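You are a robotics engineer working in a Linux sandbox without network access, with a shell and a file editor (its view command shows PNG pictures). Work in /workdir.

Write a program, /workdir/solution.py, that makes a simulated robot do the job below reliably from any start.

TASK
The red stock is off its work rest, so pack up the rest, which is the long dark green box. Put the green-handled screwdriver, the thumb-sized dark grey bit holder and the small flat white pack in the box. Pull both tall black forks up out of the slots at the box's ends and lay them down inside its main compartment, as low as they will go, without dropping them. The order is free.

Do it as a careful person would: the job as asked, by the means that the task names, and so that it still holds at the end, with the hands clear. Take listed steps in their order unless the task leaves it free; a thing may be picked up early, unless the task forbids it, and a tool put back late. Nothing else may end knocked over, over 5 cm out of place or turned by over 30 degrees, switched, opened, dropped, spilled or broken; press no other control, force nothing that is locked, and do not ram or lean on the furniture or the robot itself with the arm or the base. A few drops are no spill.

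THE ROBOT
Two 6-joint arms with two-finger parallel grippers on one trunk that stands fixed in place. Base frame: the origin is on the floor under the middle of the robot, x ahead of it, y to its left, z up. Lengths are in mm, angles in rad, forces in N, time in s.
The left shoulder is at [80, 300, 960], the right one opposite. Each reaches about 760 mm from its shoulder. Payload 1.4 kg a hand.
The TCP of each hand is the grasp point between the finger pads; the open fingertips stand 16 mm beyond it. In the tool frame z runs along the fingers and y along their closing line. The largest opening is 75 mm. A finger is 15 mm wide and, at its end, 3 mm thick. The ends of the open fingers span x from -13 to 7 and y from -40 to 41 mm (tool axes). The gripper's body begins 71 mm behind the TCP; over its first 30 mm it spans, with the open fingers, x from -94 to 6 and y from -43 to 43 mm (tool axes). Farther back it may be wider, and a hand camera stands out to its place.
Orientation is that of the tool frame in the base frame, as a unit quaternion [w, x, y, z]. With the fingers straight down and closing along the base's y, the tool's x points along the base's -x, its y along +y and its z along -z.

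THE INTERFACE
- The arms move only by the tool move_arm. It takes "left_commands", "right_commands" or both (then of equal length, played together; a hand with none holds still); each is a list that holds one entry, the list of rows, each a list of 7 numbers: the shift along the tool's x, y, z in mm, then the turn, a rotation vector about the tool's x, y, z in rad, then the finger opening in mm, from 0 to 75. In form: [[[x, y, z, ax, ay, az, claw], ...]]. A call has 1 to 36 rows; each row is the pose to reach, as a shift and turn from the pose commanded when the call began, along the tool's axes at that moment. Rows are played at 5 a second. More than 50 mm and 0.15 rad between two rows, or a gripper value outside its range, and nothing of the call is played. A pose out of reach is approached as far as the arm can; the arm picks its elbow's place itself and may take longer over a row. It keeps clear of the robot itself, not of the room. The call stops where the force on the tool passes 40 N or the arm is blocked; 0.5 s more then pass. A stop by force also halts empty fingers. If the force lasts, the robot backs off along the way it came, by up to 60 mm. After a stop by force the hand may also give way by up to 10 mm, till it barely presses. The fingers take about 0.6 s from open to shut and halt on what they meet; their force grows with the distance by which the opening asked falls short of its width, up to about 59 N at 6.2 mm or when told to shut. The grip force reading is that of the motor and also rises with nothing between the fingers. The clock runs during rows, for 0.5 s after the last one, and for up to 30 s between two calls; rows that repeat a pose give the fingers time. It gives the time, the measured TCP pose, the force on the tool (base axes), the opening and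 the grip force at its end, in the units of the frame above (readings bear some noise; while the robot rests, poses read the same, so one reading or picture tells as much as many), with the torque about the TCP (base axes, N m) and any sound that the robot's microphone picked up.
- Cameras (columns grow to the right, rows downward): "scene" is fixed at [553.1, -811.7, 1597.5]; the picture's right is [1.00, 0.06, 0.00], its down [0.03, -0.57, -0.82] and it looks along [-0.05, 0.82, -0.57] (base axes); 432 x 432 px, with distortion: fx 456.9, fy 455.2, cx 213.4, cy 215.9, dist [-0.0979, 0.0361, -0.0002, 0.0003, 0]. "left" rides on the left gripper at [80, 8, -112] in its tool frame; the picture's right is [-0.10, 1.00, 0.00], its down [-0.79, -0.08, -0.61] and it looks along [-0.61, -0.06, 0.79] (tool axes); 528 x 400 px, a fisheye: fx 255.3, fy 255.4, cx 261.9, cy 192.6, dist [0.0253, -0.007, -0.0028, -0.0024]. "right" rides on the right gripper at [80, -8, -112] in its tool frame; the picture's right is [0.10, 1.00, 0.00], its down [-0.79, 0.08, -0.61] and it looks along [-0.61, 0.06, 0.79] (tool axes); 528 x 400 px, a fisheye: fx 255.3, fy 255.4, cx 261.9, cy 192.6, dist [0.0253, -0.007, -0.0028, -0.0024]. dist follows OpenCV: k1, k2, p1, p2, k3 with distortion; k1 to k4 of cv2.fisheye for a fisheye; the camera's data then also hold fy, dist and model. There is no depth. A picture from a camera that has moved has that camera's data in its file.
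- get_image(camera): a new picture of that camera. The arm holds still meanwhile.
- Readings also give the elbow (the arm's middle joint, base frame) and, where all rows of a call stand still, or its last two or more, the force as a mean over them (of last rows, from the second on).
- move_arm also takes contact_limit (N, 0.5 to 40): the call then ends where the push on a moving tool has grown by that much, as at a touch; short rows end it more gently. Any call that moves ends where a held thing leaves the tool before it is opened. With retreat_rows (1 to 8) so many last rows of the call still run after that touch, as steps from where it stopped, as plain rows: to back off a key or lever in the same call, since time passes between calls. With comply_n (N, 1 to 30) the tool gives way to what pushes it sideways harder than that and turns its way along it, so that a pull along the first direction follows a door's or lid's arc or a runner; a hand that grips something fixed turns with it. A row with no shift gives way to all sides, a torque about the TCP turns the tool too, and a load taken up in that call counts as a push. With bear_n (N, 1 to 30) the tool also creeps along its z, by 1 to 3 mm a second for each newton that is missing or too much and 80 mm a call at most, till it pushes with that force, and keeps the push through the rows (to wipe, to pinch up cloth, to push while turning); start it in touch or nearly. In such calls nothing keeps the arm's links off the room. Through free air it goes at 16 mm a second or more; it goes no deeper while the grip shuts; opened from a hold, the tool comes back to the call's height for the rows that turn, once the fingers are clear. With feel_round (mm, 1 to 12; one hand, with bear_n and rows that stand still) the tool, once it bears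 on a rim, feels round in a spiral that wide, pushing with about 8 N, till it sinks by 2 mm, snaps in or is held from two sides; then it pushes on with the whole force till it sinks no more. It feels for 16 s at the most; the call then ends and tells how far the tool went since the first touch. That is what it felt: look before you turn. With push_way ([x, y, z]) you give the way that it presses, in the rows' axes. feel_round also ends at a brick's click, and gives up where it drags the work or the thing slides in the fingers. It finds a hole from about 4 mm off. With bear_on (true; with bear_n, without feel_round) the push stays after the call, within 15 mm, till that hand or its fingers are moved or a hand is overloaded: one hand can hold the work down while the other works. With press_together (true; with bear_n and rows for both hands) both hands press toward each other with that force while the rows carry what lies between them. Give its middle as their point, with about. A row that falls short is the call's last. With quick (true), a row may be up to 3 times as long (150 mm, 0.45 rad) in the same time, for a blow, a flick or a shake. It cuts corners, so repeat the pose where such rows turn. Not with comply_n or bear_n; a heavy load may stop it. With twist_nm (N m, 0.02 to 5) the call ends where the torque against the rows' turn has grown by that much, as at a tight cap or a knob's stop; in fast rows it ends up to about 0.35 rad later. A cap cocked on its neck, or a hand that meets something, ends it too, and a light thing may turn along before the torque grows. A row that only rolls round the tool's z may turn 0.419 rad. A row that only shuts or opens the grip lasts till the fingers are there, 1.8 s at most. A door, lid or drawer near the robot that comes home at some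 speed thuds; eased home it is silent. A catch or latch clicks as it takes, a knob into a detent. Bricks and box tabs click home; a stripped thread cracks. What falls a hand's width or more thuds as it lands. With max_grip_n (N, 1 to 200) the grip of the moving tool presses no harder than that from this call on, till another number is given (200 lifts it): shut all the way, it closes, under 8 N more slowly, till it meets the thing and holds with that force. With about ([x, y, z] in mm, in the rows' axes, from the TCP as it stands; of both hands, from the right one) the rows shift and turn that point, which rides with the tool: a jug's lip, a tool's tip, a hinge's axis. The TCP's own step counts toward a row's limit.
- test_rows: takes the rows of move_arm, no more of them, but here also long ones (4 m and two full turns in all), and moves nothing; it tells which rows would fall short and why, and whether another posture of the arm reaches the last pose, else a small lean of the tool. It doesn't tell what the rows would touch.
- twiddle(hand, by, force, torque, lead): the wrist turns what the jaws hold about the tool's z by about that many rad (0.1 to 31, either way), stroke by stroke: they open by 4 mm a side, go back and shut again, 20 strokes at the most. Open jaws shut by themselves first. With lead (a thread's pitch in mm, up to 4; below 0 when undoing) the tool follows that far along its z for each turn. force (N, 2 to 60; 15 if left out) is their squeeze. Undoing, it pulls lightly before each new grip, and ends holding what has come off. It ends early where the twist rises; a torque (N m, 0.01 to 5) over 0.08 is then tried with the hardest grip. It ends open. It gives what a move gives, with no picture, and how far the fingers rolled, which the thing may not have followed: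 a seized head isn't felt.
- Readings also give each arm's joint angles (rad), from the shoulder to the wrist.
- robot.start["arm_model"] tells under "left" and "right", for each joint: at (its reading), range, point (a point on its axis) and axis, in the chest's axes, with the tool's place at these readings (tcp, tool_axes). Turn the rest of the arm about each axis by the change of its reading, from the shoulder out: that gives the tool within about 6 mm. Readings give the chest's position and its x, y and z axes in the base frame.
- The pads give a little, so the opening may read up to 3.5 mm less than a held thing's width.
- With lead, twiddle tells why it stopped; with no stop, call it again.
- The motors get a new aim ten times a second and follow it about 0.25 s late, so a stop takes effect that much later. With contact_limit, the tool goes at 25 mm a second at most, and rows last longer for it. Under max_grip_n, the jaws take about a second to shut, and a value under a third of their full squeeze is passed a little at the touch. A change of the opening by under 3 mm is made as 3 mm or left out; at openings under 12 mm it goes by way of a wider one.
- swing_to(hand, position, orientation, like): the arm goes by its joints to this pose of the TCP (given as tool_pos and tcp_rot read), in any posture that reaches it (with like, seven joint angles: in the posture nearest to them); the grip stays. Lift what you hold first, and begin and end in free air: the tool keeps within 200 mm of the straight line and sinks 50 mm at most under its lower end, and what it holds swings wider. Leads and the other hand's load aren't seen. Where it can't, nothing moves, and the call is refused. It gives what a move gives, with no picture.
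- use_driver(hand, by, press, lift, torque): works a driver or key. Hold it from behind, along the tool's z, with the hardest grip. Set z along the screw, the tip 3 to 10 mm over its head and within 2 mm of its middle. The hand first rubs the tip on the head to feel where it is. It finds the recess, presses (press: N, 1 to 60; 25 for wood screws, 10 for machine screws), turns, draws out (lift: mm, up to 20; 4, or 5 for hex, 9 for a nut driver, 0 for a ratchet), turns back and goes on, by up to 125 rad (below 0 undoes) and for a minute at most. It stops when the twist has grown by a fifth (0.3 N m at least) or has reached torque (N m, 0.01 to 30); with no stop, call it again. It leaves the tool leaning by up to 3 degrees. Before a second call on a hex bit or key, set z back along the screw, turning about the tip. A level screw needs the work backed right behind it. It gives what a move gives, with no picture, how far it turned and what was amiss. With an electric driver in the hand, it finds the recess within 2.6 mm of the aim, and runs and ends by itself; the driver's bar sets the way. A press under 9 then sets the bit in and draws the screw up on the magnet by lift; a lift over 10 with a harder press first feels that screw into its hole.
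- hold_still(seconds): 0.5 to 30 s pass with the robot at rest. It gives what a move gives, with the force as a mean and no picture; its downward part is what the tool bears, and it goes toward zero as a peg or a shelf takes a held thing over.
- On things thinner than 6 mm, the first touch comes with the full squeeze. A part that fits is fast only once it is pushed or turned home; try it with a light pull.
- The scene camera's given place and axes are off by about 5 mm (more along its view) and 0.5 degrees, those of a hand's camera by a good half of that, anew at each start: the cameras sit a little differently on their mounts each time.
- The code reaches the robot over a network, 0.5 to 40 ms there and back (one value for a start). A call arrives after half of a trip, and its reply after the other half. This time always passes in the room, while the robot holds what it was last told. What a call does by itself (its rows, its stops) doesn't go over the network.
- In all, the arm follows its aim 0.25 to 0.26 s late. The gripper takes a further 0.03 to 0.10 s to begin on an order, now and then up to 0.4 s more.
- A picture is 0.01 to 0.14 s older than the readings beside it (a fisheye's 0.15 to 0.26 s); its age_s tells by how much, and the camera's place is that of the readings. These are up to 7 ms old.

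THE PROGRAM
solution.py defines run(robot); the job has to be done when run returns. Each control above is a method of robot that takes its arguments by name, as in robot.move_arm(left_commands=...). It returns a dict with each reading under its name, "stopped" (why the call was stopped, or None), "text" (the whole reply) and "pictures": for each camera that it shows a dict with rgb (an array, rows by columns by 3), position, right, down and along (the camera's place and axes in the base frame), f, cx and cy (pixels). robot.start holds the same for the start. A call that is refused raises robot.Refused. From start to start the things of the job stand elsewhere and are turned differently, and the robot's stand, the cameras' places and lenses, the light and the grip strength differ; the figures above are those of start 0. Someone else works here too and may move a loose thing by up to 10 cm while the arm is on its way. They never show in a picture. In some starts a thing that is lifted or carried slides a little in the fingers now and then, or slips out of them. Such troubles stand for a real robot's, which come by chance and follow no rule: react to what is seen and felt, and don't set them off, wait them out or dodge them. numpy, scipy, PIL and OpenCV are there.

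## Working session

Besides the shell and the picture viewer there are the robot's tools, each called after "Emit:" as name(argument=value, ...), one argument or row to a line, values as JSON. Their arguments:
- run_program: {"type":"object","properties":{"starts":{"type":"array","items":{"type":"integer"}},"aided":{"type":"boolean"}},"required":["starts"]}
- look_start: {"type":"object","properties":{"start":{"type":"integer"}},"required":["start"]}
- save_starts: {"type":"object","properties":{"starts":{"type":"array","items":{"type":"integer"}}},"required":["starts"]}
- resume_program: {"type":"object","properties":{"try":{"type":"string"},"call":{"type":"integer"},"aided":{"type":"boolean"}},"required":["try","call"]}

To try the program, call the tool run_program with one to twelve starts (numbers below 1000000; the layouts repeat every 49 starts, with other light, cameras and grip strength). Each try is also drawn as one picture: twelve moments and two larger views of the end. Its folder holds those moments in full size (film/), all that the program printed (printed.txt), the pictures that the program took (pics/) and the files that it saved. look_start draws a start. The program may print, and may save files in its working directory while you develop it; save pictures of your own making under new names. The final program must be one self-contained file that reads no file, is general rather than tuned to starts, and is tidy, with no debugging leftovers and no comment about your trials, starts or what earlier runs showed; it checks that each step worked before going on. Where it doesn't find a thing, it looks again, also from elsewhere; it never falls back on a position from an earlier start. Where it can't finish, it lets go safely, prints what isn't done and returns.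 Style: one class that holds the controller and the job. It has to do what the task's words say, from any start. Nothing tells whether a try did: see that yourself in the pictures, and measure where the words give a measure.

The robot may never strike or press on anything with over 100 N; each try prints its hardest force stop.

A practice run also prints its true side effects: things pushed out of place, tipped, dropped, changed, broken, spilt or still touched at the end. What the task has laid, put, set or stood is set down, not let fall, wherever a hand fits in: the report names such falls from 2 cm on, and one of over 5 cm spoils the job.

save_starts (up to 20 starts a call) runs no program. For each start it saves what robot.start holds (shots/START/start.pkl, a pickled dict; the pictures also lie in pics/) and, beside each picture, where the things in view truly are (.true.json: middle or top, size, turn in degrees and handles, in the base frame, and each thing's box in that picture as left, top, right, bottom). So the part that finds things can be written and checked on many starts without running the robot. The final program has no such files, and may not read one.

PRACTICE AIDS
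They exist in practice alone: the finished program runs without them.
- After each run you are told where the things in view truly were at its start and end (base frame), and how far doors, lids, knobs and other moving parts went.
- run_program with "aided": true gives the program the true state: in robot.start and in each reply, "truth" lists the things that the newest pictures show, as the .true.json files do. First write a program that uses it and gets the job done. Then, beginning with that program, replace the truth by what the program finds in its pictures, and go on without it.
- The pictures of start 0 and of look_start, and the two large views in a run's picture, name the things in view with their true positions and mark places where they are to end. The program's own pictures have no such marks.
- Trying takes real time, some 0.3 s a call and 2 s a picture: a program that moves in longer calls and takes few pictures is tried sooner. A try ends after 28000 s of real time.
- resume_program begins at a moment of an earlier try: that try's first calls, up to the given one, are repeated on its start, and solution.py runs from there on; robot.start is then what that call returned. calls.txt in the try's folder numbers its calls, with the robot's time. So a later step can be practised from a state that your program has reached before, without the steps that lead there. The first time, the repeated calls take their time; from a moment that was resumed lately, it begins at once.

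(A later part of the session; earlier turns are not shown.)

```bash
cd /workdir && cat src/forks.py src/items.py src/job.py src/run.py
```

```text
    # The forks

    def resting_places(self, name, way):
        """The lowest poses in the box's empty half, from the near wall to the far one, in which a fork lies with its
        prongs toward `way` times y; and for each a cost for the height that is likely if it lands a little off."""
        shape, walls = SHAPES[name], distance_field(BOX_HEIGHTS)
        points = np.r_[shape['outer'], shape['inner']] - [0, 0, FORK_MIDDLE]
        points = points[way * points[:, 1] > 0]
        roll, pitch = np.mgrid[-20:21:2, -18:18.1:1.5].reshape(2, -1) * DEG
        flat = turn('x', -way * np.pi / 2)
        tilts = turn('x', pitch) @ turn('y', roll) @ flat
        rises = np.float32(apply(tilts, points)[..., 2])
        spots = np.stack(np.mgrid[-5:53:CELL, -145:-55:CELL], -1)
        found = {}
        for yaw in np.arange(-12, 13, 3) * DEG:
            under = np.float32(self.ground[cells(spots[:, :, None] + apply(turn('z', yaw) @ flat, points)[:, :2])])
            heights = np.array([(under - rise).max(-1) for rise in rises])
            tilt, height = heights.argmin(0), heights.min(0)
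            costs = np.sqrt(ndimage.gaussian_filter((height + rises.max(1)[tilt] / 2) ** 2, 1.4)) + 20 * abs(yaw)
            for i in range(2, len(spots) - 2, 2):
                j = costs[i].argmin()
                pose = shift(*spots[i, j], height[i, j]) @ turn('z', yaw) @ tilts[tilt[i, j]] @ shift(z=-FORK_MIDDLE)
                swept = apply(shift(z=8) @ tilted(pose, way, np.arange(0, 40, 12) * DEG), shape['outer'])
                cost = costs[i, j] + 2 * max(3 - field_distance(walls, swept).min(), 0)
                if cost < found.get(i, (np.inf,))[0]:
                    found[i] = cost, pose
        return [np.array([found[i][k] for i in sorted(found)]) for k in (1, 0)]

    def grasp_fitness(self, hand, name, grasps):
        """Whether the pads lie well on a fork, near its middle, the palm clears it, and it can be pulled like that."""
        shape = SHAPES[name]
        pads = apply(grasps, [[-3, 0, 10], [-3, 0, -5]])[:, :, None, ::2]
        inset, inner = (norm(pads - shape[part][:, ::2]).min(-1) for part in ('outer', 'inner'))
        value = 2 * np.minimum((inset * np.sign(9 - inner)).min(1) - 12, 0)
        value += 4 * np.minimum(-70 - apply(grasps, PALM)[..., 0].max(1), 0) - abs(grasps[:, 2, 3] - FORK_MIDDLE) / 30
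        if name in self.standing and hand == PULLS[name]:
            taking = self.box @ self.standing[name] @ grasps
            stages = np.array([taking @ shift(z=-40), taking, shift(z=PULL) @ taking])
            value += fitness(*self.room(hand, stages, 60.0, skip=[name])).min(0)
        return value

    def plan_release(self, hand, name, places, grasp=None):
        """Chooses one of the places, the grasp unless it is given, and the way to lay a fork down.

        No hand fits over a flat fork that far out. So its far edge is set down first; then the jaws open and
        the near edge rides down the lower finger, which goes as deep as the wall allows."""
        rests, costs = places
        way, half = np.sign(rests[0, 1, 2]), np.array(FORKS[name], float)
        flank = half[:half[:, 1].argmax() + 1]

        def poses(X):
            which, up, out, dip, first, last = X[:, :6].T
            rest = self.box @ rests[which.astype(int)]
            held = edge_grasp(up, out, dip) if grasp is None else grasp + 0 * rest
            touch = tilted(rest, way, first) @ held
            crossing = held[:, 2, 3] - (held[:, 0, 3] + 54) * held[:, 2, 2] / held[:, 0, 2]
            edge = shift(-np.interp(crossing, flank[:, 1], flank[:, 0]), way * FORK_THICK / 2, crossing)
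            free = from_twist(np.c_[0 * X[:, :3], X[:, 6:]]) @ touch
            free[:, :3, 3] = (tilted(rest, way, last) @ edge)[:, :3, 3]
            return held, touch, free @ shift(3, -way * 37.5, -16)

        def score(X):
            held, touch, free = poses(X)
            stages = np.array([shift(z=20) @ touch, touch, between(touch, free, 3)[1], free, free @ shift(z=-15)])
            openings = np.array([25, 25, 50, 75, 75])[:, None]
            value = fitness(*self.room(hand, stages, openings, skip=[name])).min(0)
            value += self.grasp_fitness(hand, name, held) if grasp is None else 0
            first, last = X[:, 4:6].T / DEG
            return (value - costs[X[:, 0].astype(int)] - first / 10 - last - 1.5 * np.maximum(last - 12, 0)
                    - 3 * norm(X[:, 6:]))

        low = [0, 40, 22, -30 * DEG, 15 * DEG, 4 * DEG] + [-0.4] * 3
        high = [len(rests) - 0.01, 160, 42, 45 * DEG, 65 * DEG, 50 * DEG] + [0.4] * 3
        X, value = search(score, low, high, 240, 36)
        held, touch, free = (T[0] for T in poses(X[None]))
        self.note('release', name, hand, way, value, X * np.r_[1, 1, 1, [1 / DEG] * 6], apply(rests[int(X[0])], [[0, 0, 100]]))
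        return {'hand': hand, 'rest': rests[int(X[0])], 'grasp': held, 'touch': touch, 'free': free, 'value': value}

    def pull(self, hand, name, grasp):
        """Takes a fork by its near edge and draws it straight up out of its slot."""
        def locate(views):
            views.append(self.look('scene'))
            self.check_box(views)
            box, share = self.fit(views, self.box, self.rest_edges(), (3, 3, 2, 0, 0, 0.005))
            self.note('slot', share, to_twist(inv(self.box) @ box))
            return box @ self.standing[name]

        self.take(hand, name, self.box @ self.standing[name], grasp, 60.0, locate)
        start = self.pose(hand)
        for _ in range(20):
            risen = self.pose(hand)[2, 3] - start[2, 3]
            if risen > PULL - 6:
                del self.standing[name]
                return
            self.follow(hand, [shift(z=min(risen + 14, PULL)) @ start])
        raise Trouble('it does not come out of its slot')

    def locate_held(self, hand, views):
        """Measures how a fork sits in the fingers, and tells how far that is from what was thought."""
        name, grasp = self.held[hand]
        edges = moved(inv(grasp), SHAPES[name]['edges'])
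        pose, share = self.fit(views, self.pose(hand), edges, (4, 1, 4, 0.01, 0.1, 0.01))
        self.note('held', share, to_twist(inv(self.pose(hand)) @ pose) * np.r_[1, 1, 1, [1 / DEG] * 3])
        self.held[hand] = name, grasp @ inv(pose) @ self.pose(hand)
        return self.miss(hand, pose)

    def hand_over(self, giver, grasp):
        """Passes a fork to the other hand, which takes it by its other edge."""
        taker, (name, given) = OTHER[giver], self.held[giver]
        flip = turn('z', np.pi)

        def poses(X):
            return (self.box @ shift(*X[:, :3].T) @ turn('z', X[:, 3] - SIDE[giver] * np.pi / 2) @ turn('y', X[:, 4])
                    @ turn('x', X[:, 5]) @ shift(z=-FORK_MIDDLE))

        def score(X):
            value, arms = -norm(X[:, :3] - [-40, 0, 150]) / 20, []
            for hand, T, load in ((giver, poses(X) @ given, self.load(giver)), (taker, poses(X) @ flip @ grasp, None)):
                clear, slack = self.room(hand, np.array([T, T @ shift(z=-60)]), 75.0, load)
                value += fitness(clear - 25, slack - 8).min(0)
                arms.append(self.balls(hand, ik(SIDE[hand], T)))
            apart = norm(arms[0][:, :, None] - arms[1][:, None]) - BALLS[:, 4] - BALLS[:, 4:]
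            return value + np.minimum(apart.min((1, 2)) - 40, 0)

        X, value = search(score, (-260, -250, 130, -1, -1, -2), (40, 250, 350, 1, 1, 2), 240, 30)
        self.note('hand over', value, X * np.r_[1, 1, 1, [1 / DEG] * 3])
        meeting = poses(X[None])[0] @ given
        self.go(giver, meeting)
        self.settle(giver, meeting, 4)
        pose = self.pose(giver) @ inv(given) @ flip
        self.blocks[name] = bounds(name, pose)

        def locate(views):
            seen, share = self.fit(views, pose, SHAPES[name]['edges'], (4, 4, 4, 0.02, 0.02, 0.02))
            self.note('offered', share, to_twist(inv(pose) @ seen) * np.r_[1, 1, 1, [1 / DEG] * 3])
            return seen

        self.take(taker, name, pose, grasp, 75.0, locate)
        del self.held[giver]
        for hand in (taker, giver):
            self.play(hand, self.pose(hand)[None])
        self.grip(giver, 75)
        self.follow(giver, self.pose(giver) @ shift(z=[-20, -40, -60, -80]), give_up=40)
        self.blocks[name] = bounds(name, self.pose(taker) @ inv(grasp))
        self.park(giver)
        del self.blocks[name]

    def pack_fork(self, name):
        ways = [self.resting_places(name, way) for way in (1, -1)]
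        ways = [places for places in ways if places[1].min() < min(costs.min() for _, costs in ways) + 20]

        def best(hand, grasp=None):
            return max((self.plan_release(hand, name, places, grasp) for places in ways), key=lambda plan: plan['value'])

        hand = self.holder(name) or PULLS[name]
        other = best(OTHER[hand])
        if name in self.standing:
            self.park(OTHER[hand])
            plan = best(hand)
            grasp = plan['grasp']
            if plan['value'] < other['value'] - 14:
                X, _ = search(lambda X: self.grasp_fitness(hand, name, edge_grasp(*X.T)), (60, 30, 0), (160, 42, 0.6))
                grasp = edge_grasp(*X)
            self.pull(hand, name, grasp)
        self.locate_held(hand, [self.look(hand), self.look('scene')])
        plan = best(hand, self.held[hand][1])
        if plan['value'] < other['value'] - 22:
            self.hand_over(hand, other['grasp'])
            hand = OTHER[hand]
            self.locate_held(hand, [self.look(hand), self.look('scene')])
            plan = best(hand, self.held[hand][1])
        self.lower(hand, plan['touch'], 22)
        self.where('fork')
        del self.held[hand]
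        self.follow(hand, between(self.pose(hand), plan['free'], 7)[1:], 75, give_up=25)
        self.settle(hand, plan['free'], 4)
        self.follow(hand, plan['free'] @ shift(z=[-8, -16]))
        self.packed[name] = plan['rest']
        self.map_box()
        self.withdraw(hand)
        self.look(hand)
        self.vantage(hand, (-150, -110 + SIDE[hand] * 60, 280), (20, -110, 50))
        self.park(hand)
        self.peek(None, 'fork', 'range box', 'degreaser can', 'oil spray', 'driver')

    # The small things

    def plan_item(self, hand, name, pose, room, place=None):
        """Chooses a place on the box's floor where the hand gets low enough, unless a place is given, and the grasp,
        unless the thing is held already."""
        points, swollen = SHAPES[name]['outer'], ndimage.maximum_filter(self.ground, 5)
        attitude = shift(*-pose[:3, 3]) @ pose
        lowest = FLOOR - apply(attitude, points)[:, 2].min()
        upright, grasp = abs(pose[2, 2]) > 0.7, self.held.get(hand, (name, None))[1]
        level = np.arctan2(*pose[1::-1, 0 if upright else 2])
        stride = np.pi / 2 if name == 'pack' else 1e-3 if upright else np.pi

        def poses(X):
            heading, pitch, lean, along, depth, x, y, yaw, tilt_x, tilt_y, fall = X.T
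            yaw = yaw * np.sign(heading)
            heading = level + stride * np.floor(heading / stride)
            tool = turn('z', heading) @ turn('x', lean * (stride == np.pi)) @ turn('y', -pitch) @ DOWN
            held = shift(z=along) @ inv(attitude) @ tool @ shift(3, 0, -depth)
            held = held if grasp is None else grasp + 0 * held
            rest = turn('x', tilt_x) @ turn('y', tilt_y) @ turn('z', yaw - heading) @ attitude
            rest[:, :3, 3] = np.c_[x, y, FLOOR + fall - apply(rest, points)[..., 2].min(1)]
            return held, rest if place is None else place + 0 * rest, np.ptp(held[:, :3, 1] @ points.T, axis=1)

        def score(X):
            held, rest, width = poses(X)
            value = fitness(*self.room(hand, self.box @ rest @ held, width + 14, skip=['strip', name]))
            if grasp is None:
                value += fitness(*self.room(hand, pose @ held, width + 26, skip=['strip', name]))
                value -= 0.1 * abs(X[:, 3]) + 0.5 * X[:, 4]
            spots = apply(rest, points)
            under = swollen[cells(spots)]
            value -= 2 * np.maximum(under - spots[..., 2], 0).max(1) + 40 * (under > 30).mean(1)
            if place is None and not upright:
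                value -= 0.3 * np.maximum(70 - spots[:, points[:, 2] < 50, 0].min(1), 0)
            tipped = abs(np.arcsin(0.999 * rest[:, 2, 2]) - np.arcsin(0.999 * attitude[2, 2]))
            return value - (rest[:, 2, 3] - lowest) - 20 * tipped

        low, high = np.array([(-2 * np.pi, 2 * np.pi), (-1.1, 1.1), (-0.5, 0.5), ITEMS[name], (0, 7), *room, (-0.3, 2.6),
                              (-0.8, 0.8), (-0.8, 0.8), (1, 28)]).T
        X, value = search(score, low, high, 320, 50)
        held, rest, width = (each[0] for each in poses(X[None]))
        self.note('item', name, hand, value, X * [57.3, 57.3, 57.3, 1, 1, 1, 1, 57.3, 57.3, 57.3, 1])
        return {'hand': hand, 'rest': rest, 'grasp': held, 'width': width, 'value': value}

    def choose_item_plan(self, name, pose):
        """The first good plan over the rooms and hands, or else the best one."""
        holder, plans = self.holder(name), []
        for room in STANDING_ROOM if abs(pose[2, 2]) > 0.7 else LYING_ROOM:
            between_y = pose[1, 3] + 2 * (self.box[1, 3] + np.mean(room[1]))
            for hand in [holder] if holder else sorted(SIDE, key=lambda hand: -SIDE[hand] * between_y):
                plans.append(self.plan_item(hand, name, pose, room))
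                if plans[-1]['value'] > -19:
                    return plans[-1]
            if max(plan['value'] for plan in plans) > -30:
                break
        return max(plans, key=lambda plan: plan['value'])

    def relay_spot(self, name):
        """A thing's pose when it is moved along the bench, without being turned, to a free spot that both arms reach."""
        pose = self.lying[name]
        x = self.site[0, 3] - 215
        places = [shift(x - pose[0, 3], y - pose[1, 3], 1) @ pose for y in (-40, 0, -80, 40, -120, 80)]
        others = [block for thing, block in self.blocks.items() if thing in ITEMS and thing != name]
        return max(places, key=lambda T: min([70] + [block_distance(*block, T[:3, 3]) for block in others]))

    def move_item(self, name, plan):
        hand = plan['hand']
        if plan['value'] < -75:
            raise Trouble('no hand can carry it there')
        if not self.holder(name):
            self.park(OTHER[hand])
            self.take(hand, name, self.lying[name], plan['grasp'], plan['width'] + 26,
                      lambda views: self.refind(name, self.lying[name], views))
            del self.blocks[name]
            self.withdraw(hand)
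        self.lower(hand, self.box @ plan['rest'] @ plan['grasp'], 14)
        del self.held[hand]
        self.follow(hand, self.pose(hand)[None], self.width(hand) + 4)
        self.grip(hand, plan['width'] + 14)
        self.follow(hand, self.pose(hand) @ shift(z=[-12]))

    def pack_item(self, name):
        if name not in self.lying:
            self.find_items(name)
        pose, spot = self.lying[name], self.relay_spot(name)
        plan = self.choose_item_plan(name, pose)
        if (plan['value'] < -35 and not self.holder(name) and abs(pose[1, 3]) > 125
                and self.choose_item_plan(name, spot)['value'] > plan['value'] + 10):
            hand = 'left' if pose[1, 3] > 0 else 'right'
            self.move_item(name, self.plan_item(hand, name, pose, LYING_ROOM[0], inv(self.box) @ spot))
            self.blocks[name] = bounds(name, spot)
            self.withdraw(hand)
            self.find_items(name)
            plan = self.choose_item_plan(name, self.lying[name])
        self.move_item(name, plan)
        self.packed[name] = plan['rest']
        self.map_box()
        self.withdraw(plan['hand'])
        if name == 'screwdriver':
            self.look_after(plan['hand'], name, (40, 90, 0.7))
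        self.peek(plan['hand'], 'driver', 'patch pack', 'holder', 'range box')

    # The job

    def survey(self):
        """Finds the box, calibrates the arms and finds what is kept in the box."""
        self.find_box()
        self.blocks = {'strip': (self.box @ shift(-220), np.array([85, 400, 55])),
                       'left end': (self.box @ shift(0, 700), np.array([300, 350, 100])),
                       'right end': (self.box @ shift(0, -750), np.array([300, 350, 100]))}
        for hand in SIDE:
            self.grip(hand, 75)
            self.play(hand, [shift(-15, 0, max(BENCH + 110 - self.pose(hand)[2, 3], 0)) @ self.pose(hand)])
        self.park('right')
        views = self.calibrate()
        self.site = self.box
        self.find_cans([view for view, eye in zip(views, inv(self.box) @ self.eyes(views)) if eye[0, 3] > -340])
        self.kept = dict(self.packed)

    def recover(self):
        """Gets both hands into free air after a step has failed, and forgets where loose things were seen."""
        for hand in SIDE:
            if self.room(hand, self.pose(hand), self.width(hand), self.load(hand))[0] < 15:
                self.withdraw(hand, 2)
        self.lying = {name: pose for name, pose in self.lying.items() if self.holder(name)}

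    def attempt(self, what, step, tries):
        for k in range(tries):
            try:
                if k:
                    self.recover()
                step()
                return True
            except (Trouble, self.robot.Refused) as trouble:
                print(f'{what}: {trouble}')
        return False

    def run(self):
        if self.attempt('survey', self.survey, 3):
            self.attempt('making room', self.make_room, 3)
            for name in [*ITEMS, *FORKS]:
                pack = self.pack_item if name in ITEMS else self.pack_fork
                self.attempt(name, lambda: name in self.packed or pack(name), 5)
            for hand in SIDE:
                self.attempt(f'{hand} arm', lambda: self.park(hand), 2)
        left_out = [name for name in [*ITEMS, *FORKS] if name not in self.packed]
        print('Not packed: ' + ', '.join(left_out) if left_out else 'All is packed.')


def run(robot):
    Packer(robot).run()
```

```bash
cd /workdir && cat src/see.py
```

```text
    # Seeing

    def look(self, camera):
        """A new picture with all that is needed to measure in it."""
        if camera in SIDE:
            self.call('hold_still', seconds=0.7)
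        view = dict(self.call('get_image', camera=camera)['pictures'][camera], camera=camera, q=np.zeros(6))
        view['mount'] = shift(*view['position'])
        view['mount'][:3, :3] = Rotation.from_matrix(np.c_[view['right'], view['down'], view['along']]).as_matrix()
        if camera in SIDE:
            view['q'] = self.reading(camera)
            view['mount'] = inv(fk(SIDE[camera], view['q'])) @ view['mount']
        return shaded(dict(view, mask=self.unhidden(view)))

    def eyes(self, views, error=None, play=0.0):
        """The true poses of the cameras that took the pictures."""
        errors = np.array([(error or self.error)[view['camera']] for view in views])
        side, q = np.array([SIDE.get(view['camera'], 0) for view in views]), np.array([view['q'] for view in views])
        tools = np.where(side[:, None, None], fk(side, q + sag(q) + errors[:, :6] + play), np.eye(4))
        return tools @ np.array([view['mount'] for view in views]) @ from_twist(errors[:, 6:])

    def unhidden(self, view):
        """The part of a picture that lies within the lens's circle and shows no part of the robot."""
        mask = np.zeros(view['rgb'].shape[:2], np.uint8)
        cv2.circle(mask, (int(view['cx']), int(view['cy'])), 288, 1, -1)
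        to_eye = inv(self.eyes([view])[0])
        for hand in SIDE:
            for part in hand_parts(self.width(hand)):
                hide(view, mask, apply(to_eye @ self.pose(hand), part))
            for middle, radius in zip(apply(to_eye, self.balls(hand, self.joints(hand))), BALLS[:, 4]):
                if middle[2] > 2 * radius:
                    size = 1.2 * view['f'] * radius / norm(middle)
                    cv2.circle(mask, project(view, middle).astype(int).tolist(), int(size), 0, -1)
        return cv2.erode(mask, np.ones((11, 11)), borderValue=0)

    def fit(self, views, pose, edges, freedom, reaches=(6, 3, 2), matches=None, slop=1):
        """A thing's pose refined on its edges, and the share of them that show.

        With rays matched between the pictures, the errors of arms and cameras are fitted as well."""
        known = np.concatenate(list(self.error.values()))
        spread = np.r_[np.array(freedom) + 1e-6, np.tile(slop * PLAY, len(views)), np.concatenate(list(CAMERAS.values()))]
        spread = spread[:None if matches else -len(known)]

        def unpack(x):
            error = dict(zip(CAMERAS, (x[-len(known):] if matches else known).reshape(-1, 12)))
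            return pose @ from_twist(x[:6]), self.eyes(views, error, x[6:6 + 6 * len(views)].reshape(-1, 6)), error

        def residuals(x):
            T, eyes, _ = unpack(x)
            misses = [0.5 * edge_miss((inv(eyes) @ T)[owners], *found)] if len(owners) else []
            return 255 * np.concatenate(misses + ([ray_miss(eyes[matches[0]], matches[1])] if matches else [[]]))

        x, owners, expected = np.zeros(len(spread)), [], 1
        if matches:
            x = least_squares(residuals, x, spread, (16, 8, 4, 2, 1))
        for reach in reaches:
            T, eyes, _ = unpack(x)
            seen = [find_edges(view, inv(eye) @ T, edges, reach) for view, eye in zip(views, eyes)]
            owners = np.repeat(np.arange(len(views)), [len(rays) for _, rays, _ in seen])
            found = [np.concatenate([each[k] for each in seen]) for k in (0, 1)]
            expected = sum(each[2] for each in seen)
            if len(owners) < 10:
                return pose, 0.0
            x = least_squares(residuals, x, spread, (reach / 3, reach / 4))
        T, _, self.error = unpack(x)
        return T, (abs(residuals(x)[:len(owners)]) < 0.6).sum() / expected

    def hunt(self, views, seeds, edges, reach, spans=(1.5, 4), size=240):
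        """The pose whose outline stands out best, within `reach` (x, y and turn) of one of the seeds."""
        seeds, to_eyes = np.reshape(seeds, (-1, 4, 4)), inv(self.eyes(views))

        def poses(X):
            return seeds[X[..., 0].astype(int)] @ shift(X[..., 1], X[..., 2]) @ turn('z', X[..., 3])

        def score(X):
            return sum(contrast(view, T @ poses(X), edges, spans) for view, T in zip(views, to_eyes))

        return poses(search(score, [0, *np.negative(reach)], [len(seeds) - 0.01, *reach], size)[0])

    def locate(self, views, seeds, edges, reach, size, leading=None):
        """Hunts for a thing on a level top in the leading pictures, and fits it to all, either way round."""
        pose = self.hunt(views[:leading], seeds, edges[::2], reach, size=size)
        reach = 0.2 * np.ptp(edges[:, 0, 0]), 6, 0.2
        ends = [self.hunt(views[:leading], pose @ turn('z', yaw), edges, reach, size=80) for yaw in (0, np.pi)]
        fits = [self.fit(views, T, edges, (3, 3, 1, 0, 0, 0.1), (8, 4, 2), slop=4) for T in ends]
        return max(fits, key=lambda fit: fit[1])

    def clearest(self, views, spot):
        """The pictures, beginning with the one that shows most round a spot and from closest by."""
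        def merit(view):
            ring = apply(inv(self.eyes([view])[0]) @ spot, lathe([(20, 20), (20, 50)])).reshape(-1, 3)
            return sample(view['mask'], project(view, ring)).mean() ** 3 / norm(ring[0])

        return sorted(views, key=merit, reverse=True)

    def rest_edges(self):
        forks = np.concatenate([BOX_EDGES[:0]] + [moved(T, SHAPES[name]['edges']) for name, T in self.standing.items()])
        return np.r_[BOX_EDGES, forks[forks[:, 0, 2] > RIM + 5]]

    def find_box(self):
        """Finds the box roughly, anywhere on the bench ahead, from the scene camera."""
        views, edges = [self.look('scene')], self.rest_edges()
        self.box = self.hunt(views, shift(620, range(-300, 301, 100), BENCH), edges[::4], (200, 70, 0.4), (3, 8), 1000)
        self.box = self.hunt(views, self.box, edges[::2], (60, 60, 0.2), size=600)
        self.box, share = self.fit(views, self.box, edges, (10, 10, 0, 0, 0, 0.03), (4, 2))
        self.note('box', share, to_twist(self.box))
        if share < 0.2:
            raise Trouble('the box is not to be seen')

    def check_box(self, views):
        """Makes sure that the box is where it was; if it is not, finds it again."""
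        edges = self.rest_edges()
        box, share = self.fit(views, self.box, edges, (5, 5, 0, 0, 0, 0.01))
        self.note('check box', share, to_twist(inv(self.box) @ box))
        if share < 0.3:
            other = self.hunt(views, self.box, edges[::3], (120, 120, 0.5), (2, 6), 600)
            other, better = self.fit(views, other, edges, (5, 5, 0, 0, 0, 0.02))
            box = other if better > share + 0.1 else box
        if norm(apply(box - self.box, [[0, -250, 0], [0, 250, 0]])).max() > 6:
            self.box = box
            raise Trouble('the box has moved')

    def vantage(self, hand, eye, target, room=35.0):
        """Brings a hand's camera close to `eye`, with `target` in the clear; both are in the box frame."""
        def score(q):
            T = fk(SIDE[hand], q)
            camera = inv(self.box) @ T @ shift(80, 0, -112)
            aim = unit(apply(inv(camera), [target])[:, 0]) @ unit(np.array([-0.25, 0, 1]))
            clear, slack = self.room(hand, T, 75.0)
            return (-norm(camera[:, :3, 3] - eye) - 900 * (1 - aim)
                    + 10 * np.minimum(clear - room, 0) + 30 * np.minimum(slack - 6, 0))

        q, _ = search(score, *(np.array([[-50, -30, 35, -80, 15, -112], [70, 80, 150, 80, 165, 112]]) * DEG))
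        self.go(hand, fk(SIDE[hand], q), room)
        return self.look(hand)

    def calibrate(self):
        """Shows each hand's camera the room in unlike postures and fits the errors of arms and cameras."""
        views, points, pairs, rays = [], [], [], []

        def add(view):
            views.append(view)
            points.append(features(view))
            for i, other in enumerate(points[:-1]):
                rays.extend(match(other, points[-1]))
                pairs.extend([(i, len(points) - 1)] * (len(rays) - len(pairs)))

        def fit(views, reaches):
            return self.fit(views, self.box, self.rest_edges(), (20, 20, 2, 0, 0, 0.05), reaches,
                            (np.array(pairs), np.array(rays)))

        for hand, side in SIDE.items():
            for posture in POSTURES:
                self.go(hand, fk(side, posture), 45)
                add(self.look(hand))
            fit(views, ())
            self.box = self.hunt(views, self.box, self.rest_edges()[::3], (50, 50, 0.05))
            for y in (20, 130):
                add(self.vantage(hand, (-180, side * y, 290), (0, side * (100 - 2 * y), 20), 45))
            self.park(hand)
        self.box, share = fit(views, (8, 5, 3, 2))
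        self.note('cal', share, to_twist(self.box), {k: np.r_[e[:6] / DEG, e[6:9]] for k, e in self.error.items()})
        if share < 0.25:
            raise Trouble('the hands do not see the box well')
        scene, edges = self.look('scene'), self.rest_edges()
        seen = self.hunt([scene], self.box, edges[::2], (50, 50, 0.06))
        seen, _ = self.fit([scene], seen, edges, (10, 10, 6, 0.01, 0.01, 0.03), (4, 3, 2))
        self.error['scene'][6:] = to_twist(inv(scene['mount']) @ self.box @ inv(seen) @ self.eyes([scene])[0])
        return views

    def find_cans(self, views):
        """Finds the cans in the box, the clearer one first, and hides it from the search for the other."""
        views = [dict(view, mask=view['mask'].copy()) for view in views]
        missing = set(CANS)
        while missing:
            found = {}
            for name in missing:
                lying, edges = SHAPES[name]['lies'][0]
                pose, share = self.locate(views, self.box @ shift(0, range(-160, 161, 80), FLOOR), edges, (80, 55, np.pi), 600)
                found[name] = share, pose @ lying
            name = max(found, key=lambda name: found[name][0])
            share, pose = found[name]
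            if share < 0.15:
                break
            missing.remove(name)
            self.packed[name] = inv(self.box) @ pose
            for view, eye in zip(views, self.eyes(views)):
                hide(view, view['mask'], apply(inv(eye) @ pose, 1.15 * SHAPES[name]['outer']))
        self.note('cans', {k: (T[:3, 3], np.arctan2(T[1, 2], T[0, 2]) / DEG) for k, T in self.packed.items()})
        self.map_box()

    def spots(self, views, dark, height):
        """Places on the strip, best first, where the pictures agree on something small, dark or pale, at a height."""
        points, total, count = apply(inv(self.box) @ self.site, np.insert(STRIP, 2, height, -1)), 0, 0.5
        for view, eye in zip(views, inv(self.box) @ self.eyes(views)):
            size = int(45 * view['f'] / eye[2, 3])
            blobs = cv2.morphologyEx(cv2.GaussianBlur(view['grey'], (0, 0), 0.8),
                                     cv2.MORPH_BLACKHAT if dark else cv2.MORPH_TOPHAT, np.ones((size, size)))
            local = apply(inv(eye), points)
            pixels = project(view, local)
            seen = sample(view['mask'], pixels) * (local[..., 2] > 0)
            for level, margin in ((height, -12), (RIM, 4)):
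                x, y, _ = np.moveaxis(points + (eye[:3, 3] - points) * (level - height) / (eye[2, 3] - height), -1, 0)
                seen *= rounded(x, y, 134, 293, 50) > margin
            total, count = total + seen * np.tanh(sample(blobs, pixels) / (100 if dark else 40)), count + seen
        score = ndimage.gaussian_filter(total / count, 1.5)
        peaks = (score == ndimage.maximum_filter(score, 13)) & (score > 0.15)
        peaks[:, [0, -1]] = False
        return self.site @ shift(*STRIP[peaks][np.argsort(-score[peaks])].T)

    def find_item(self, name, views):
        """A small thing's pose on the strip, however it lies, or None."""
        views, found = [shaded(view, green=4 * (name == 'screwdriver')) for view in views], [(0.4, None)]
        others = [block for thing, block in self.blocks.items() if thing in ITEMS]
        for k, (attitude, edges) in enumerate(SHAPES[name]['lies']):
            spots = self.spots(views, name != 'pack', attitude[2, 3] * (2 if name == 'pack' else 1))
            reach = 0.5 * np.ptp(edges[:, 0, 0]) + 4
            for spot in [T for T in spots if all(block_distance(*block, T[:3, 3]) > 8 for block in others)][:4]:
                pose, share = self.locate(self.clearest(views, spot), spot @ turn('z', np.arange(8) * np.pi / 4), edges,
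                                          (reach, 16, 0.45), 320, 1)
                self.note('candidate', name, round(share, 2), (inv(self.box) @ spot)[:2, 3], to_twist(inv(self.box) @ pose) * [1, 1, 1, 57.3, 57.3, 57.3], attitude[:3, 2])
                if (inv(self.site) @ pose)[0, 3] > STRIP[..., 0].min() + 10:
                    found.append((share - 0.1 * (k > 0), pose @ attitude))
        return max(found, key=lambda each: each[0])[1]

    def find_items(self, wanted):
        """Looks along the strip, from other places each time, for the small things not yet packed."""
        self.sweeps += 1
        views = []
        for y in np.arange(-290, 200, 140) + (0, 50, -50, 25)[self.sweeps % 4]:
            eye, target = apply(inv(self.box) @ self.site, [(-280, y, 270), (-220, y, 0)])
            hand = 'left' if self.site[1, 3] + y > 0 else 'right'
            self.park(OTHER[hand])
            views.append(self.vantage(hand, eye, target))
        self.park(hand)
        views.append(self.look('scene'))
        for name in ITEMS:
            self.lying.pop(name, None)
            self.blocks.pop(name, None)
        for name in ITEMS:
            pose = None if name in self.packed else self.find_item(name, views)
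            if pose is not None:
                self.lying[name], self.blocks[name] = pose, bounds(name, pose)
        if wanted not in self.lying:
            raise Trouble('it is not to be seen on the bench')

    def refind(self, name, pose, views):
        """Where a small thing or a can shows from close by; it may seem a little off in any direction."""
        attitude, edges = max(SHAPES[name]['lies'], key=lambda lie: lie[0][2, :3] @ pose[2, :3])
        views, before = [shaded(view, green=4 * (name == 'screwdriver')) for view in views], pose @ inv(attitude)
        spin = 0.1 * (name == 'pack' or attitude[2, 2] < 0.5)
        pose = self.hunt(views, before, edges, (8, 8, spin), size=64)
        pose, share = self.fit(views, pose, edges, (3, 3, 1, 0, 0, spin), (4, 2))
        self.note('refind', name, share, to_twist(inv(before) @ pose) * [1, 1, 1, 57.3, 57.3, 57.3])
        if share < 0.25:
            raise Trouble('it is no longer where it was')
        sight = unit(pose[:3, 3] - self.eyes(views)[0, :3, 3])
        return shift(*sight * (sight @ (before - pose)[:3, 3])) @ pose @ attitude

    def look_after(self, hand, name, reach):
        """Looks where a round thing has come to lie on the box's floor, within reach of where it should be."""
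        pose, (lying, edges) = self.packed[name], SHAPES[name]['lies'][-1]
        seed = self.box @ shift(*pose[:2, 3], FLOOR) @ turn('z', np.arctan2(pose[1, 2], pose[0, 2]))
        views = []
        for y in (20, 110):
            views.append(self.vantage(hand, (-120, pose[1, 3] + SIDE[hand] * y, 260), pose[:3, 3]))
            if name == 'screwdriver':
                views[-1], edges = shaded(views[-1], 0, 6), GREEN_HANDLE
            seen = self.hunt(views, self.hunt(views, seed, edges[::2], reach, size=480), edges, (8, 6, 0.3), size=80)
            seen, share = self.fit(views, seen, edges, (3, 3, 0, 0, 0, 0.1), (4, 2))
            self.note('look after', name, share, to_twist(inv(self.box) @ seen) * [1, 1, 1, 57.3, 57.3, 57.3])
            self.where('can', 'hex driver', 'button', 'jag')
            if share > 0.4:
                break
        if share < 0.15:
            raise Trouble('it is not to be seen in the box')
        self.packed[name] = inv(self.box) @ seen @ lying
        self.map_box()
```

```bash
cd /workdir && cat src/edges.py dev/debug.py dev/exp6.py dev/common.py
```

```text
def loft(rings, step, dark=True):
    """Samples of the edges of a solid through counter-clockwise rings, given from its bottom to its top.

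    Each holds a point, the edge's direction and the normals of its two faces (turned inward on a pale thing)."""
    around, up = np.roll(rings, -1, 1) - rings, np.diff(rings, axis=0)
    sides = unit(np.cross(around[:-1], up)) * (1 if dark else -1)
    top = 0 * sides[:1] + [0, 0, 1 if dark else -1]
    faces = np.concatenate([-top, sides, top])
    edges = np.concatenate([np.stack([rings, around, faces[:-1], faces[1:]], 2),
                            np.stack([rings[:-1], up, sides, np.roll(sides, 1, 1)], 2)]).reshape(-1, 4, 3)
    counts = (norm(edges[:, 1]) / step + 0.7).astype(int)
    return np.array([(start + span * (k + 0.5) / count, unit(span), a, b)
                     for (start, span, a, b), count in zip(edges, counts) for k in range(count)])


def prism(outline, low, high, step=8.0, dark=True):
    return loft(np.array([[(x, y, z) for x, y in outline] for z in (low, high)], float), step, dark)


def lathe(profile, sides=12):
    """The rings of a round thing, from its radius at some heights."""
    a = np.linspace(0, 2 * np.pi, sides, endpoint=False)
    return np.array([np.c_[r * np.cos(a), r * np.sin(a), z + 0 * a] for z, r in profile])


def moved(T, edges):
    return edges @ T[:3, :3].T + np.outer([1, 0, 0, 0], T[:3, 3])


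def oblong(half_x, half_y, radius, steps=5):
    a = np.linspace(0, np.pi / 2, steps)
    quarter = np.c_[half_x - radius + radius * np.cos(a), half_y - radius + radius * np.sin(a)]
    return np.r_[quarter, quarter[::-1] * [-1, 1], -quarter, quarter[::-1] * [1, -1]]


def round_shape(profile, dark, shown=None):
    """`lies` holds the attitudes in which a thing can rest on a top, each with the edges that show then."""
    edges = loft(lathe(profile[:shown]), 4 if dark else 6, dark)
    lying = shift(z=max(r for _, r in profile)) @ turn('y', np.pi / 2)
    return {'edges': edges, 'lies': [(lying, moved(lying, edges))],
            'outer': lathe(along(profile, 14, False), 8).reshape(-1, 3),
            'dense': lathe(along(profile, 1.5, False), 90).reshape(-1, 3)}


def holder_shape():
    """The bit holder can also stand, and then shows its dark socket."""
    shape, upright, top = round_shape(BIT_HOLDER, True, 4), shift(z=-BIT_HOLDER[0][0]), BIT_HOLDER[-1][0]
    socket = loft(lathe([(top - 0.1, 3.0), (top, 3.0)]), 4)
    shape['lies'].insert(0, (upright, moved(upright, np.r_[shape['edges'], socket])))
    return shape


def flat_shape(outline, thickness, dark):
    """A plate that stands in the x-z plane."""
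    grid = np.mgrid[-60:60:1.5, 0:240:1.5].reshape(2, -1).T
    inside = grid[[cv2.pointPolygonTest(np.float32(outline), point.tolist(), False) >= 0 for point in grid]]

    def faces(points):
        return np.concatenate([np.insert(points, 1, side * thickness / 2, 1) for side in (-1, 1)])

    return {'edges': moved(turn('x', np.pi / 2), prism(outline, -thickness / 2, thickness / 2, 8, dark)),
            'outer': faces(along(outline, 12)), 'dense': faces(inside), 'inner': faces(inside[(inside % 12 == 0).all(1)])}


def pack_shape():
    """The sides of the pack are as pale as the bench, so only its upper face counts as an outline."""
    grid = np.mgrid[-1:1:25j, -1:1:11j, -1:1:35j].reshape(3, -1).T * PACK
    coarse = np.mgrid[-1:1:4j, -1:1:2j, -1:1:5j].reshape(3, -1).T * PACK
    lies = []
    for attitude in (np.eye(4), turn('x', np.pi / 2), turn('y', np.pi / 2)):
        x, y, z = abs(attitude[:3, :3] @ PACK)
        lies.append((shift(z=z) @ attitude, prism([(x, y), (-x, y), (-x, -y), (x, -y)], 2 * z - 0.1, 2 * z, 4, False)))
    return {'outer': coarse, 'dense': grid, 'lies': lies}


def box_edges():
    """The rim, but for the handles, and the three sides of the label that the rim leaves in sight."""
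    rim = prism(oblong(134.3, 293, 52.6), 105.8, 111, 12)
    label = prism([(-33, -136.6), (29, -136.6), (29, 95), (-33, 95)], 0, 0.1, 6, dark=False)
    label = label[(label[:, 0, 0] < 25) & (label[:, 0, 2] > 0.09)]
    return np.r_[rim[abs(rim[:, 0, 0]) > 65], moved(shift(-122.5, 0, 55) @ turn('y', -1.816), label)]


BOX_EDGES = box_edges()
SHAPES = {name: flat_shape(half + [(-x, z) for x, z in half[-2::-1]], FORK_THICK, True) for name, half in FORKS.items()}
SHAPES.update({name: round_shape(profile, False) for name, profile in CANS.items()})
SHAPES.update({'screwdriver': round_shape(SCREWDRIVER, True, 7), 'bit holder': holder_shape(), 'pack': pack_shape()})
GREEN_HANDLE = moved(SHAPES['screwdriver']['lies'][0][0], loft(lathe(SCREWDRIVER[:4]), 3))


def bounds(name, pose):
    """The block that encloses a thing: its middle's pose and its half sizes."""
    low, high = SHAPES[name]['outer'].min(0), SHAPES[name]['outer'].max(0)
    return pose @ shift(*(low + high) / 2), (high - low) / 2


def sample(image, pixels):
    """Values at pixels of any shape, 0 outside the picture."""
    flat = np.resize(pixels.astype(np.float32), (pixels[..., 0].size // 1000 + 1, 1000, 2))
    values = cv2.remap(image, flat, None, cv2.INTER_LINEAR).reshape((-1,) + image.shape[2:])
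    return values[:pixels[..., 0].size].reshape(pixels.shape[:-1] + image.shape[2:])


def shaded(view, plain=1, green=0):
    """A picture with its grey values and their slopes; what is green can be made to count as dark."""
    rgb = 255 * (view['rgb'].astype(np.float32) / 255) ** 0.65
    grey = plain * rgb.mean(2) - green * cv2.GaussianBlur(rgb @ np.float32([-0.5, 1, -0.5]), (0, 0), 1)
    smooth = cv2.GaussianBlur(grey, (0, 0), 0.7)
    return dict(view, grey=grey, slope=np.dstack([cv2.Sobel(smooth, -1, 1, 0), cv2.Sobel(smooth, -1, 0, 1)]) / 8)


def hide(view, mask, points):
    """Clears the part of a mask that a convex thing covers."""
    if points[:, 2].min() > 0:
        cv2.fillConvexPoly(mask, cv2.convexHull(project(view, points).astype(np.int32)), 0)


def silhouette(view, T, edges):
    """Pixels of the edges, their outward directions and which of them outline the thing, at poses in the camera's frame."""
    point, way, a, b = (edges[:, k] @ np.swapaxes(T[..., :3, :3], -1, -2) for k in range(4))
    point = point + T[..., None, :3, 3]
    out = unit(np.cross(point, way))
    out *= np.sign(dot(out, a + b))[..., None]
    pixels = project(view, point)
    seen = (dot(a, point) * dot(b, point) < 0) & (point[..., 2] > 20) & (sample(view['mask'], pixels) > 0)
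    return pixels, unit(project(view, point + out) - pixels), seen


def contrast(view, T, edges, spans):
    """How much brighter it is some pixels outside the edges than inside, summed, for each pose."""
    pixels, out, seen = silhouette(view, T, edges)
    steps = [sample(view['grey'], pixels + span * out) - sample(view['grey'], pixels - span * out) for span in spans]
    return (np.tanh(np.array(steps) / 60) * seen).sum((0, -1))


def find_edges(view, T, edges, reach):
    """The edges that show within `reach` pixels of where they are expected, their rays, and how many should show."""
    pixels, out, seen = silhouette(view, T, edges)
    pixels, out, edges = pixels[seen], out[seen], edges[seen]
    steps = np.arange(-reach, reach + 0.1, 0.5)
    rise = dot(sample(view['slope'], pixels[:, None] + steps[:, None] * out[:, None]), out[:, None])
    best = (rise * (1 - 0.5 * (steps / reach) ** 2)).argmax(1).clip(1, len(steps) - 2)
    a, b, c = np.take_along_axis(rise, best[:, None] + [-1, 0, 1], 1).T
    found = (b > 4) & (b >= a) & (b >= c)
    offset = steps[best] + 0.25 * (a - c) / np.minimum(a - 2 * b + c, -1e-6)
    return edges[found], unproject(view, (pixels + offset[:, None] * out)[found]), len(edges)


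def edge_miss(T, edges, rays):
    """Angles by which rays miss their edges, each at its own pose in the camera's frame."""
    point, way = ((T[..., :3, :3] @ edges[:, k, :, None])[..., 0] for k in range(2))
    return dot(unit(np.cross(point + T[..., :3, 3], way)), rays)


def least_squares(residuals, x, spread, scales):
    """Robust Gauss-Newton steps; `spread` is how far each parameter is likely to be from zero."""
    for scale in scales:
        r = residuals(x)
        J = np.stack([(residuals(x + step / 1000) - r) * 1000 for step in np.diag(spread)], 1)
        weighted = J.T / (scale ** 2 + r ** 2)
        x = x - spread * np.linalg.solve(weighted @ J + np.eye(len(x)), weighted @ r + x / spread)
    return x


def features(view):
    """Descriptors and rays of the picture's distinct points."""
    grey, mask = (cv2.resize(view[name].astype(np.uint8), None, fx=2, fy=2, interpolation=cv2.INTER_CUBIC)
                  for name in ('grey', 'mask'))
    points, descriptors = cv2.SIFT_create(2000, contrastThreshold=0.015).detectAndCompute(grey, mask)
    pixels = np.array([point.pt for point in points]) / 2 - 0.375
    return np.sqrt(descriptors / descriptors.sum(1, keepdims=True)), unproject(view, pixels)


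def match(a, b):
    """Pairs of rays that see the same points in two pictures."""
    likeness = a[0] @ b[0].T
    i, j = np.arange(len(likeness)), likeness.argmax(1)
    best, mutual = likeness[i, j], likeness.argmax(0)[j] == i
    likeness[i, j] = 0
    clear = mutual & (1 - best < 0.64 * (1 - likeness.max(1)))
    rays = np.stack([a[1][clear], b[1][j[clear]]], 1)
    if len(rays) > 15:
        _, agree = cv2.findEssentialMat(*(rays[:, k, :2] / rays[:, k, 2:] for k in (0, 1)),
                                        np.eye(3), cv2.RANSAC, 0.99, 0.005, 200)
        if agree is not None and agree.sum() > 15:
            return np.random.default_rng(0).permutation(rays[agree[:, 0] > 0])[:50]
    return rays[:0]


def ray_miss(eyes, rays):
    """Angles by which pairs of rays miss each other."""
    rays = (eyes[..., :3, :3] @ rays[..., None])[..., 0]
    normals = np.cross((eyes[:, 0, :3, 3] - eyes[:, 1, :3, 3])[:, None], rays)
    return dot(normals[:, 0], rays[:, 1]) / np.sqrt((normals ** 2).sum((1, 2)) + 1)


import builtins, copy, pickle, time, traceback
LOG = open('debug.txt', 'w') if __name__ != 'mock' else None


def dprint(*a):
    builtins.print(*a, file=LOG, flush=True)


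def print(*a):
    builtins.print(*a)
    if LOG: dprint('!!', *a)


np.set_printoptions(precision=1, suppress=True, linewidth=200)


class Debug(Packer):
    def __init__(self, robot):
        self.log = [('start', {}, robot.start, None)]
        self.clock = time.time()
        self.notes = {}
        super().__init__(robot)

    def call(self, name, **arguments):
        reply = super().call(name, **arguments)
        self.log.append((name, arguments, reply, dict(last={a: b for a, b in self.state.items() if a not in ('pictures', 'truth')},
                        error={h: e.copy() for h, e in self.error.items()}, box=self.box.copy(), blocks=dict(self.blocks), own=self.own())))
        head = '%3d %4.0fs' % (len(self.log) - 1, time.time() - self.clock)
        if name == 'move_arm':
            h = 'left' if 'left_commands' in arguments else 'right'
            odd = [l for l in reply['text'].split('\n') if not l.startswith(('time', 'left_', 'right_', 'chest', 'left joints', 'right joints'))]
            dprint(head, h[0], 'n', len(arguments[h + '_commands'][0]), 'at', (inv(self.box) @ self.pose(h))[:3, 3], 'q', np.round(self.joints(h) / DEG), 'F', reply[h + '_wrist_force'],
                  'w', reply[h + '_grip_width'], reply[h + '_grip_force'], reply['stopped'] or '', odd or '')
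        else:
            dprint(head, name, arguments)
        return reply

    def own(self):
        return copy.deepcopy({k: v for k, v in self.__dict__.items() if k not in ('robot', 'state', 'log', 'clock', 'notes', 'field', 'ground')})

    def restore(self, skip=0):
        """takes over the own state of the logged run that has these very readings, from `skip` pictures later"""
        import glob, os
        for f in sorted(glob.glob('/workdir/runs/*/calls.txt'), reverse=True):
            folder = os.path.dirname(f)
            if not any(k in folder for k in RESUME): continue
            x = pickle.load(open(folder + '/log.pkl', 'rb'))
            for i, (n, _, r, _) in enumerate(x):
                if n != 'get_image' and abs(r.get('time', -9) - self.state['time']) < 0.3 and all(
                        np.allclose(r[h + '_joint angles'], self.state[h + '_joint angles'], atol=0.01) for h in SIDE):
                    self.log = x[:i + 1]
                    self.__dict__.update(x[min(i + 1 + skip, len(x) - 1)][3]['own'])
                    self.lag = x[min(i + 1, len(x) - 1)][3]['own']['lag']
                    self.map_box()
                    builtins.print('restored', folder, i)
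                    return
        raise RuntimeError('no log found')

    def peek(self, hand, *names):
        if hand: self.look(hand)
        self.look('scene')
        self.where(*names)

    def where(self, *names):
        truth = next((r['truth'] for _, _, r, _ in self.log[::-1] if r.get('truth')), None)
        if not truth: return
        box = np.array(self.truth('range box')['centre']) * [1, 1, 0] + [0, 0, 900]
        for t in truth:
            if any(n in t['name'] for n in names):
                dprint('   = %-20s' % t['name'], np.array(t['centre']) - (box if 'box' not in t['name'] else 0), {k: t[k] for k in ('yaw', 'tilt', 'foot_top_z', 'now') if k in t})

    def note(self, name, *values):
        self.notes.setdefault(name, []).append((len(self.log) - 1,) + values)
        if name != 'candidate' or values[1] > 0.35: dprint('   #', name, *values)

    def truth(self, name):
        for _, _, reply, _ in self.log[::-1]:
            for t in reply.get('truth') or []:
                if name in t['name']:
                    return t

    def dump(self):
        pickle.dump(self.log, open('log.pkl', 'wb'))
        pickle.dump(self.notes, open('notes.pkl', 'wb'))


RESUME, SKIP = [], 0


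def run(robot):
    p = Debug(robot)
    try:
        if robot.start['time'] > 1:
            p.restore(SKIP)
            p.survey = lambda: None
        p.run()
    except Exception:
        print(traceback.format_exc()[-700:])
    builtins.print('tops', [(p.truth(n) or {}).get('foot_top_z') for n in ('wide rest', 'narrow rest')], '%.0f s real' % (time.time() - p.clock))
    p.dump()
import pickle, json, glob, os, numpy as np, cv2
def starts():
    return sorted(int(os.path.basename(p)) for p in glob.glob('/workdir/shots/*') if os.path.exists(p+'/start.pkl'))
def load(s):
    d=pickle.load(open(f'/workdir/shots/{s}/start.pkl','rb'))
    T={}
    for c in ['scene','left','right']:
        for t in json.load(open(f'/workdir/shots/{s}/pics/000_{c}.true.json'))['things']:
            T.setdefault(t['name'],t)
    return d,T
def save(name,rgb):
    cv2.imwrite(f'/workdir/view/{name}.png',np.ascontiguousarray(rgb[...,::-1]))
def up(rgb,k):
    return cv2.resize(rgb,None,fx=k,fy=k,interpolation=cv2.INTER_CUBIC)
def sheet(ims,n):
    h=max(i.shape[0] for i in ims); w=max(i.shape[1] for i in ims)
    rows=(len(ims)+n-1)//n
    o=np.zeros((rows*h,n*w,3),np.uint8)
    for k,i in enumerate(ims):
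        o[k//n*h:k//n*h+i.shape[0],k%n*w:k%n*w+i.shape[1]]=i
    return o
def label(im,t):
    im=np.ascontiguousarray(im).copy()
    cv2.putText(im,str(t),(5,20),0,0.6,(255,255,0),2); return im
def rundir(n):
    n,_,s=str(n).partition(':'); return sorted(glob.glob(f'/workdir/runs/{int(n):03d}_'+(f'start{s}' if s else '*')))[0]
def log(n): return pickle.load(open(rundir(n)+'/log.pkl','rb'))
def pics(n):
    L=pickle.load(open(rundir(n)+'/log.pkl','rb')); o=[]
    for i,(name,k,r,x) in enumerate(L):
        if name=='get_image':
            c=k['camera']; p=dict(r['pictures'][c]); p.update(i=i,cam=c,state=x['last'],truth=r.get('truth')); o.append(p)
    return o
def gam(im,g=0.6): return (255*(im/255.)**g).astype(np.uint8)
def grid(im,x0,y0,sx,sy,step=20):
    im=np.ascontiguousarray(im).copy()
    for x in range(-1000,1400,step):
        u=int(round((x-x0)/sx))
        if 0<=u<im.shape[1]: im[::4,u]=(255,0,0); cv2.putText(im,str(x),(u+1,10),0,0.35,(255,255,0))
        u=int(round((x-y0)/sy))
        if 0<=u<im.shape[0]: im[u,::4]=(255,0,0); cv2.putText(im,str(x),(0,u-1),0,0.35,(255,255,0))
    return im
```

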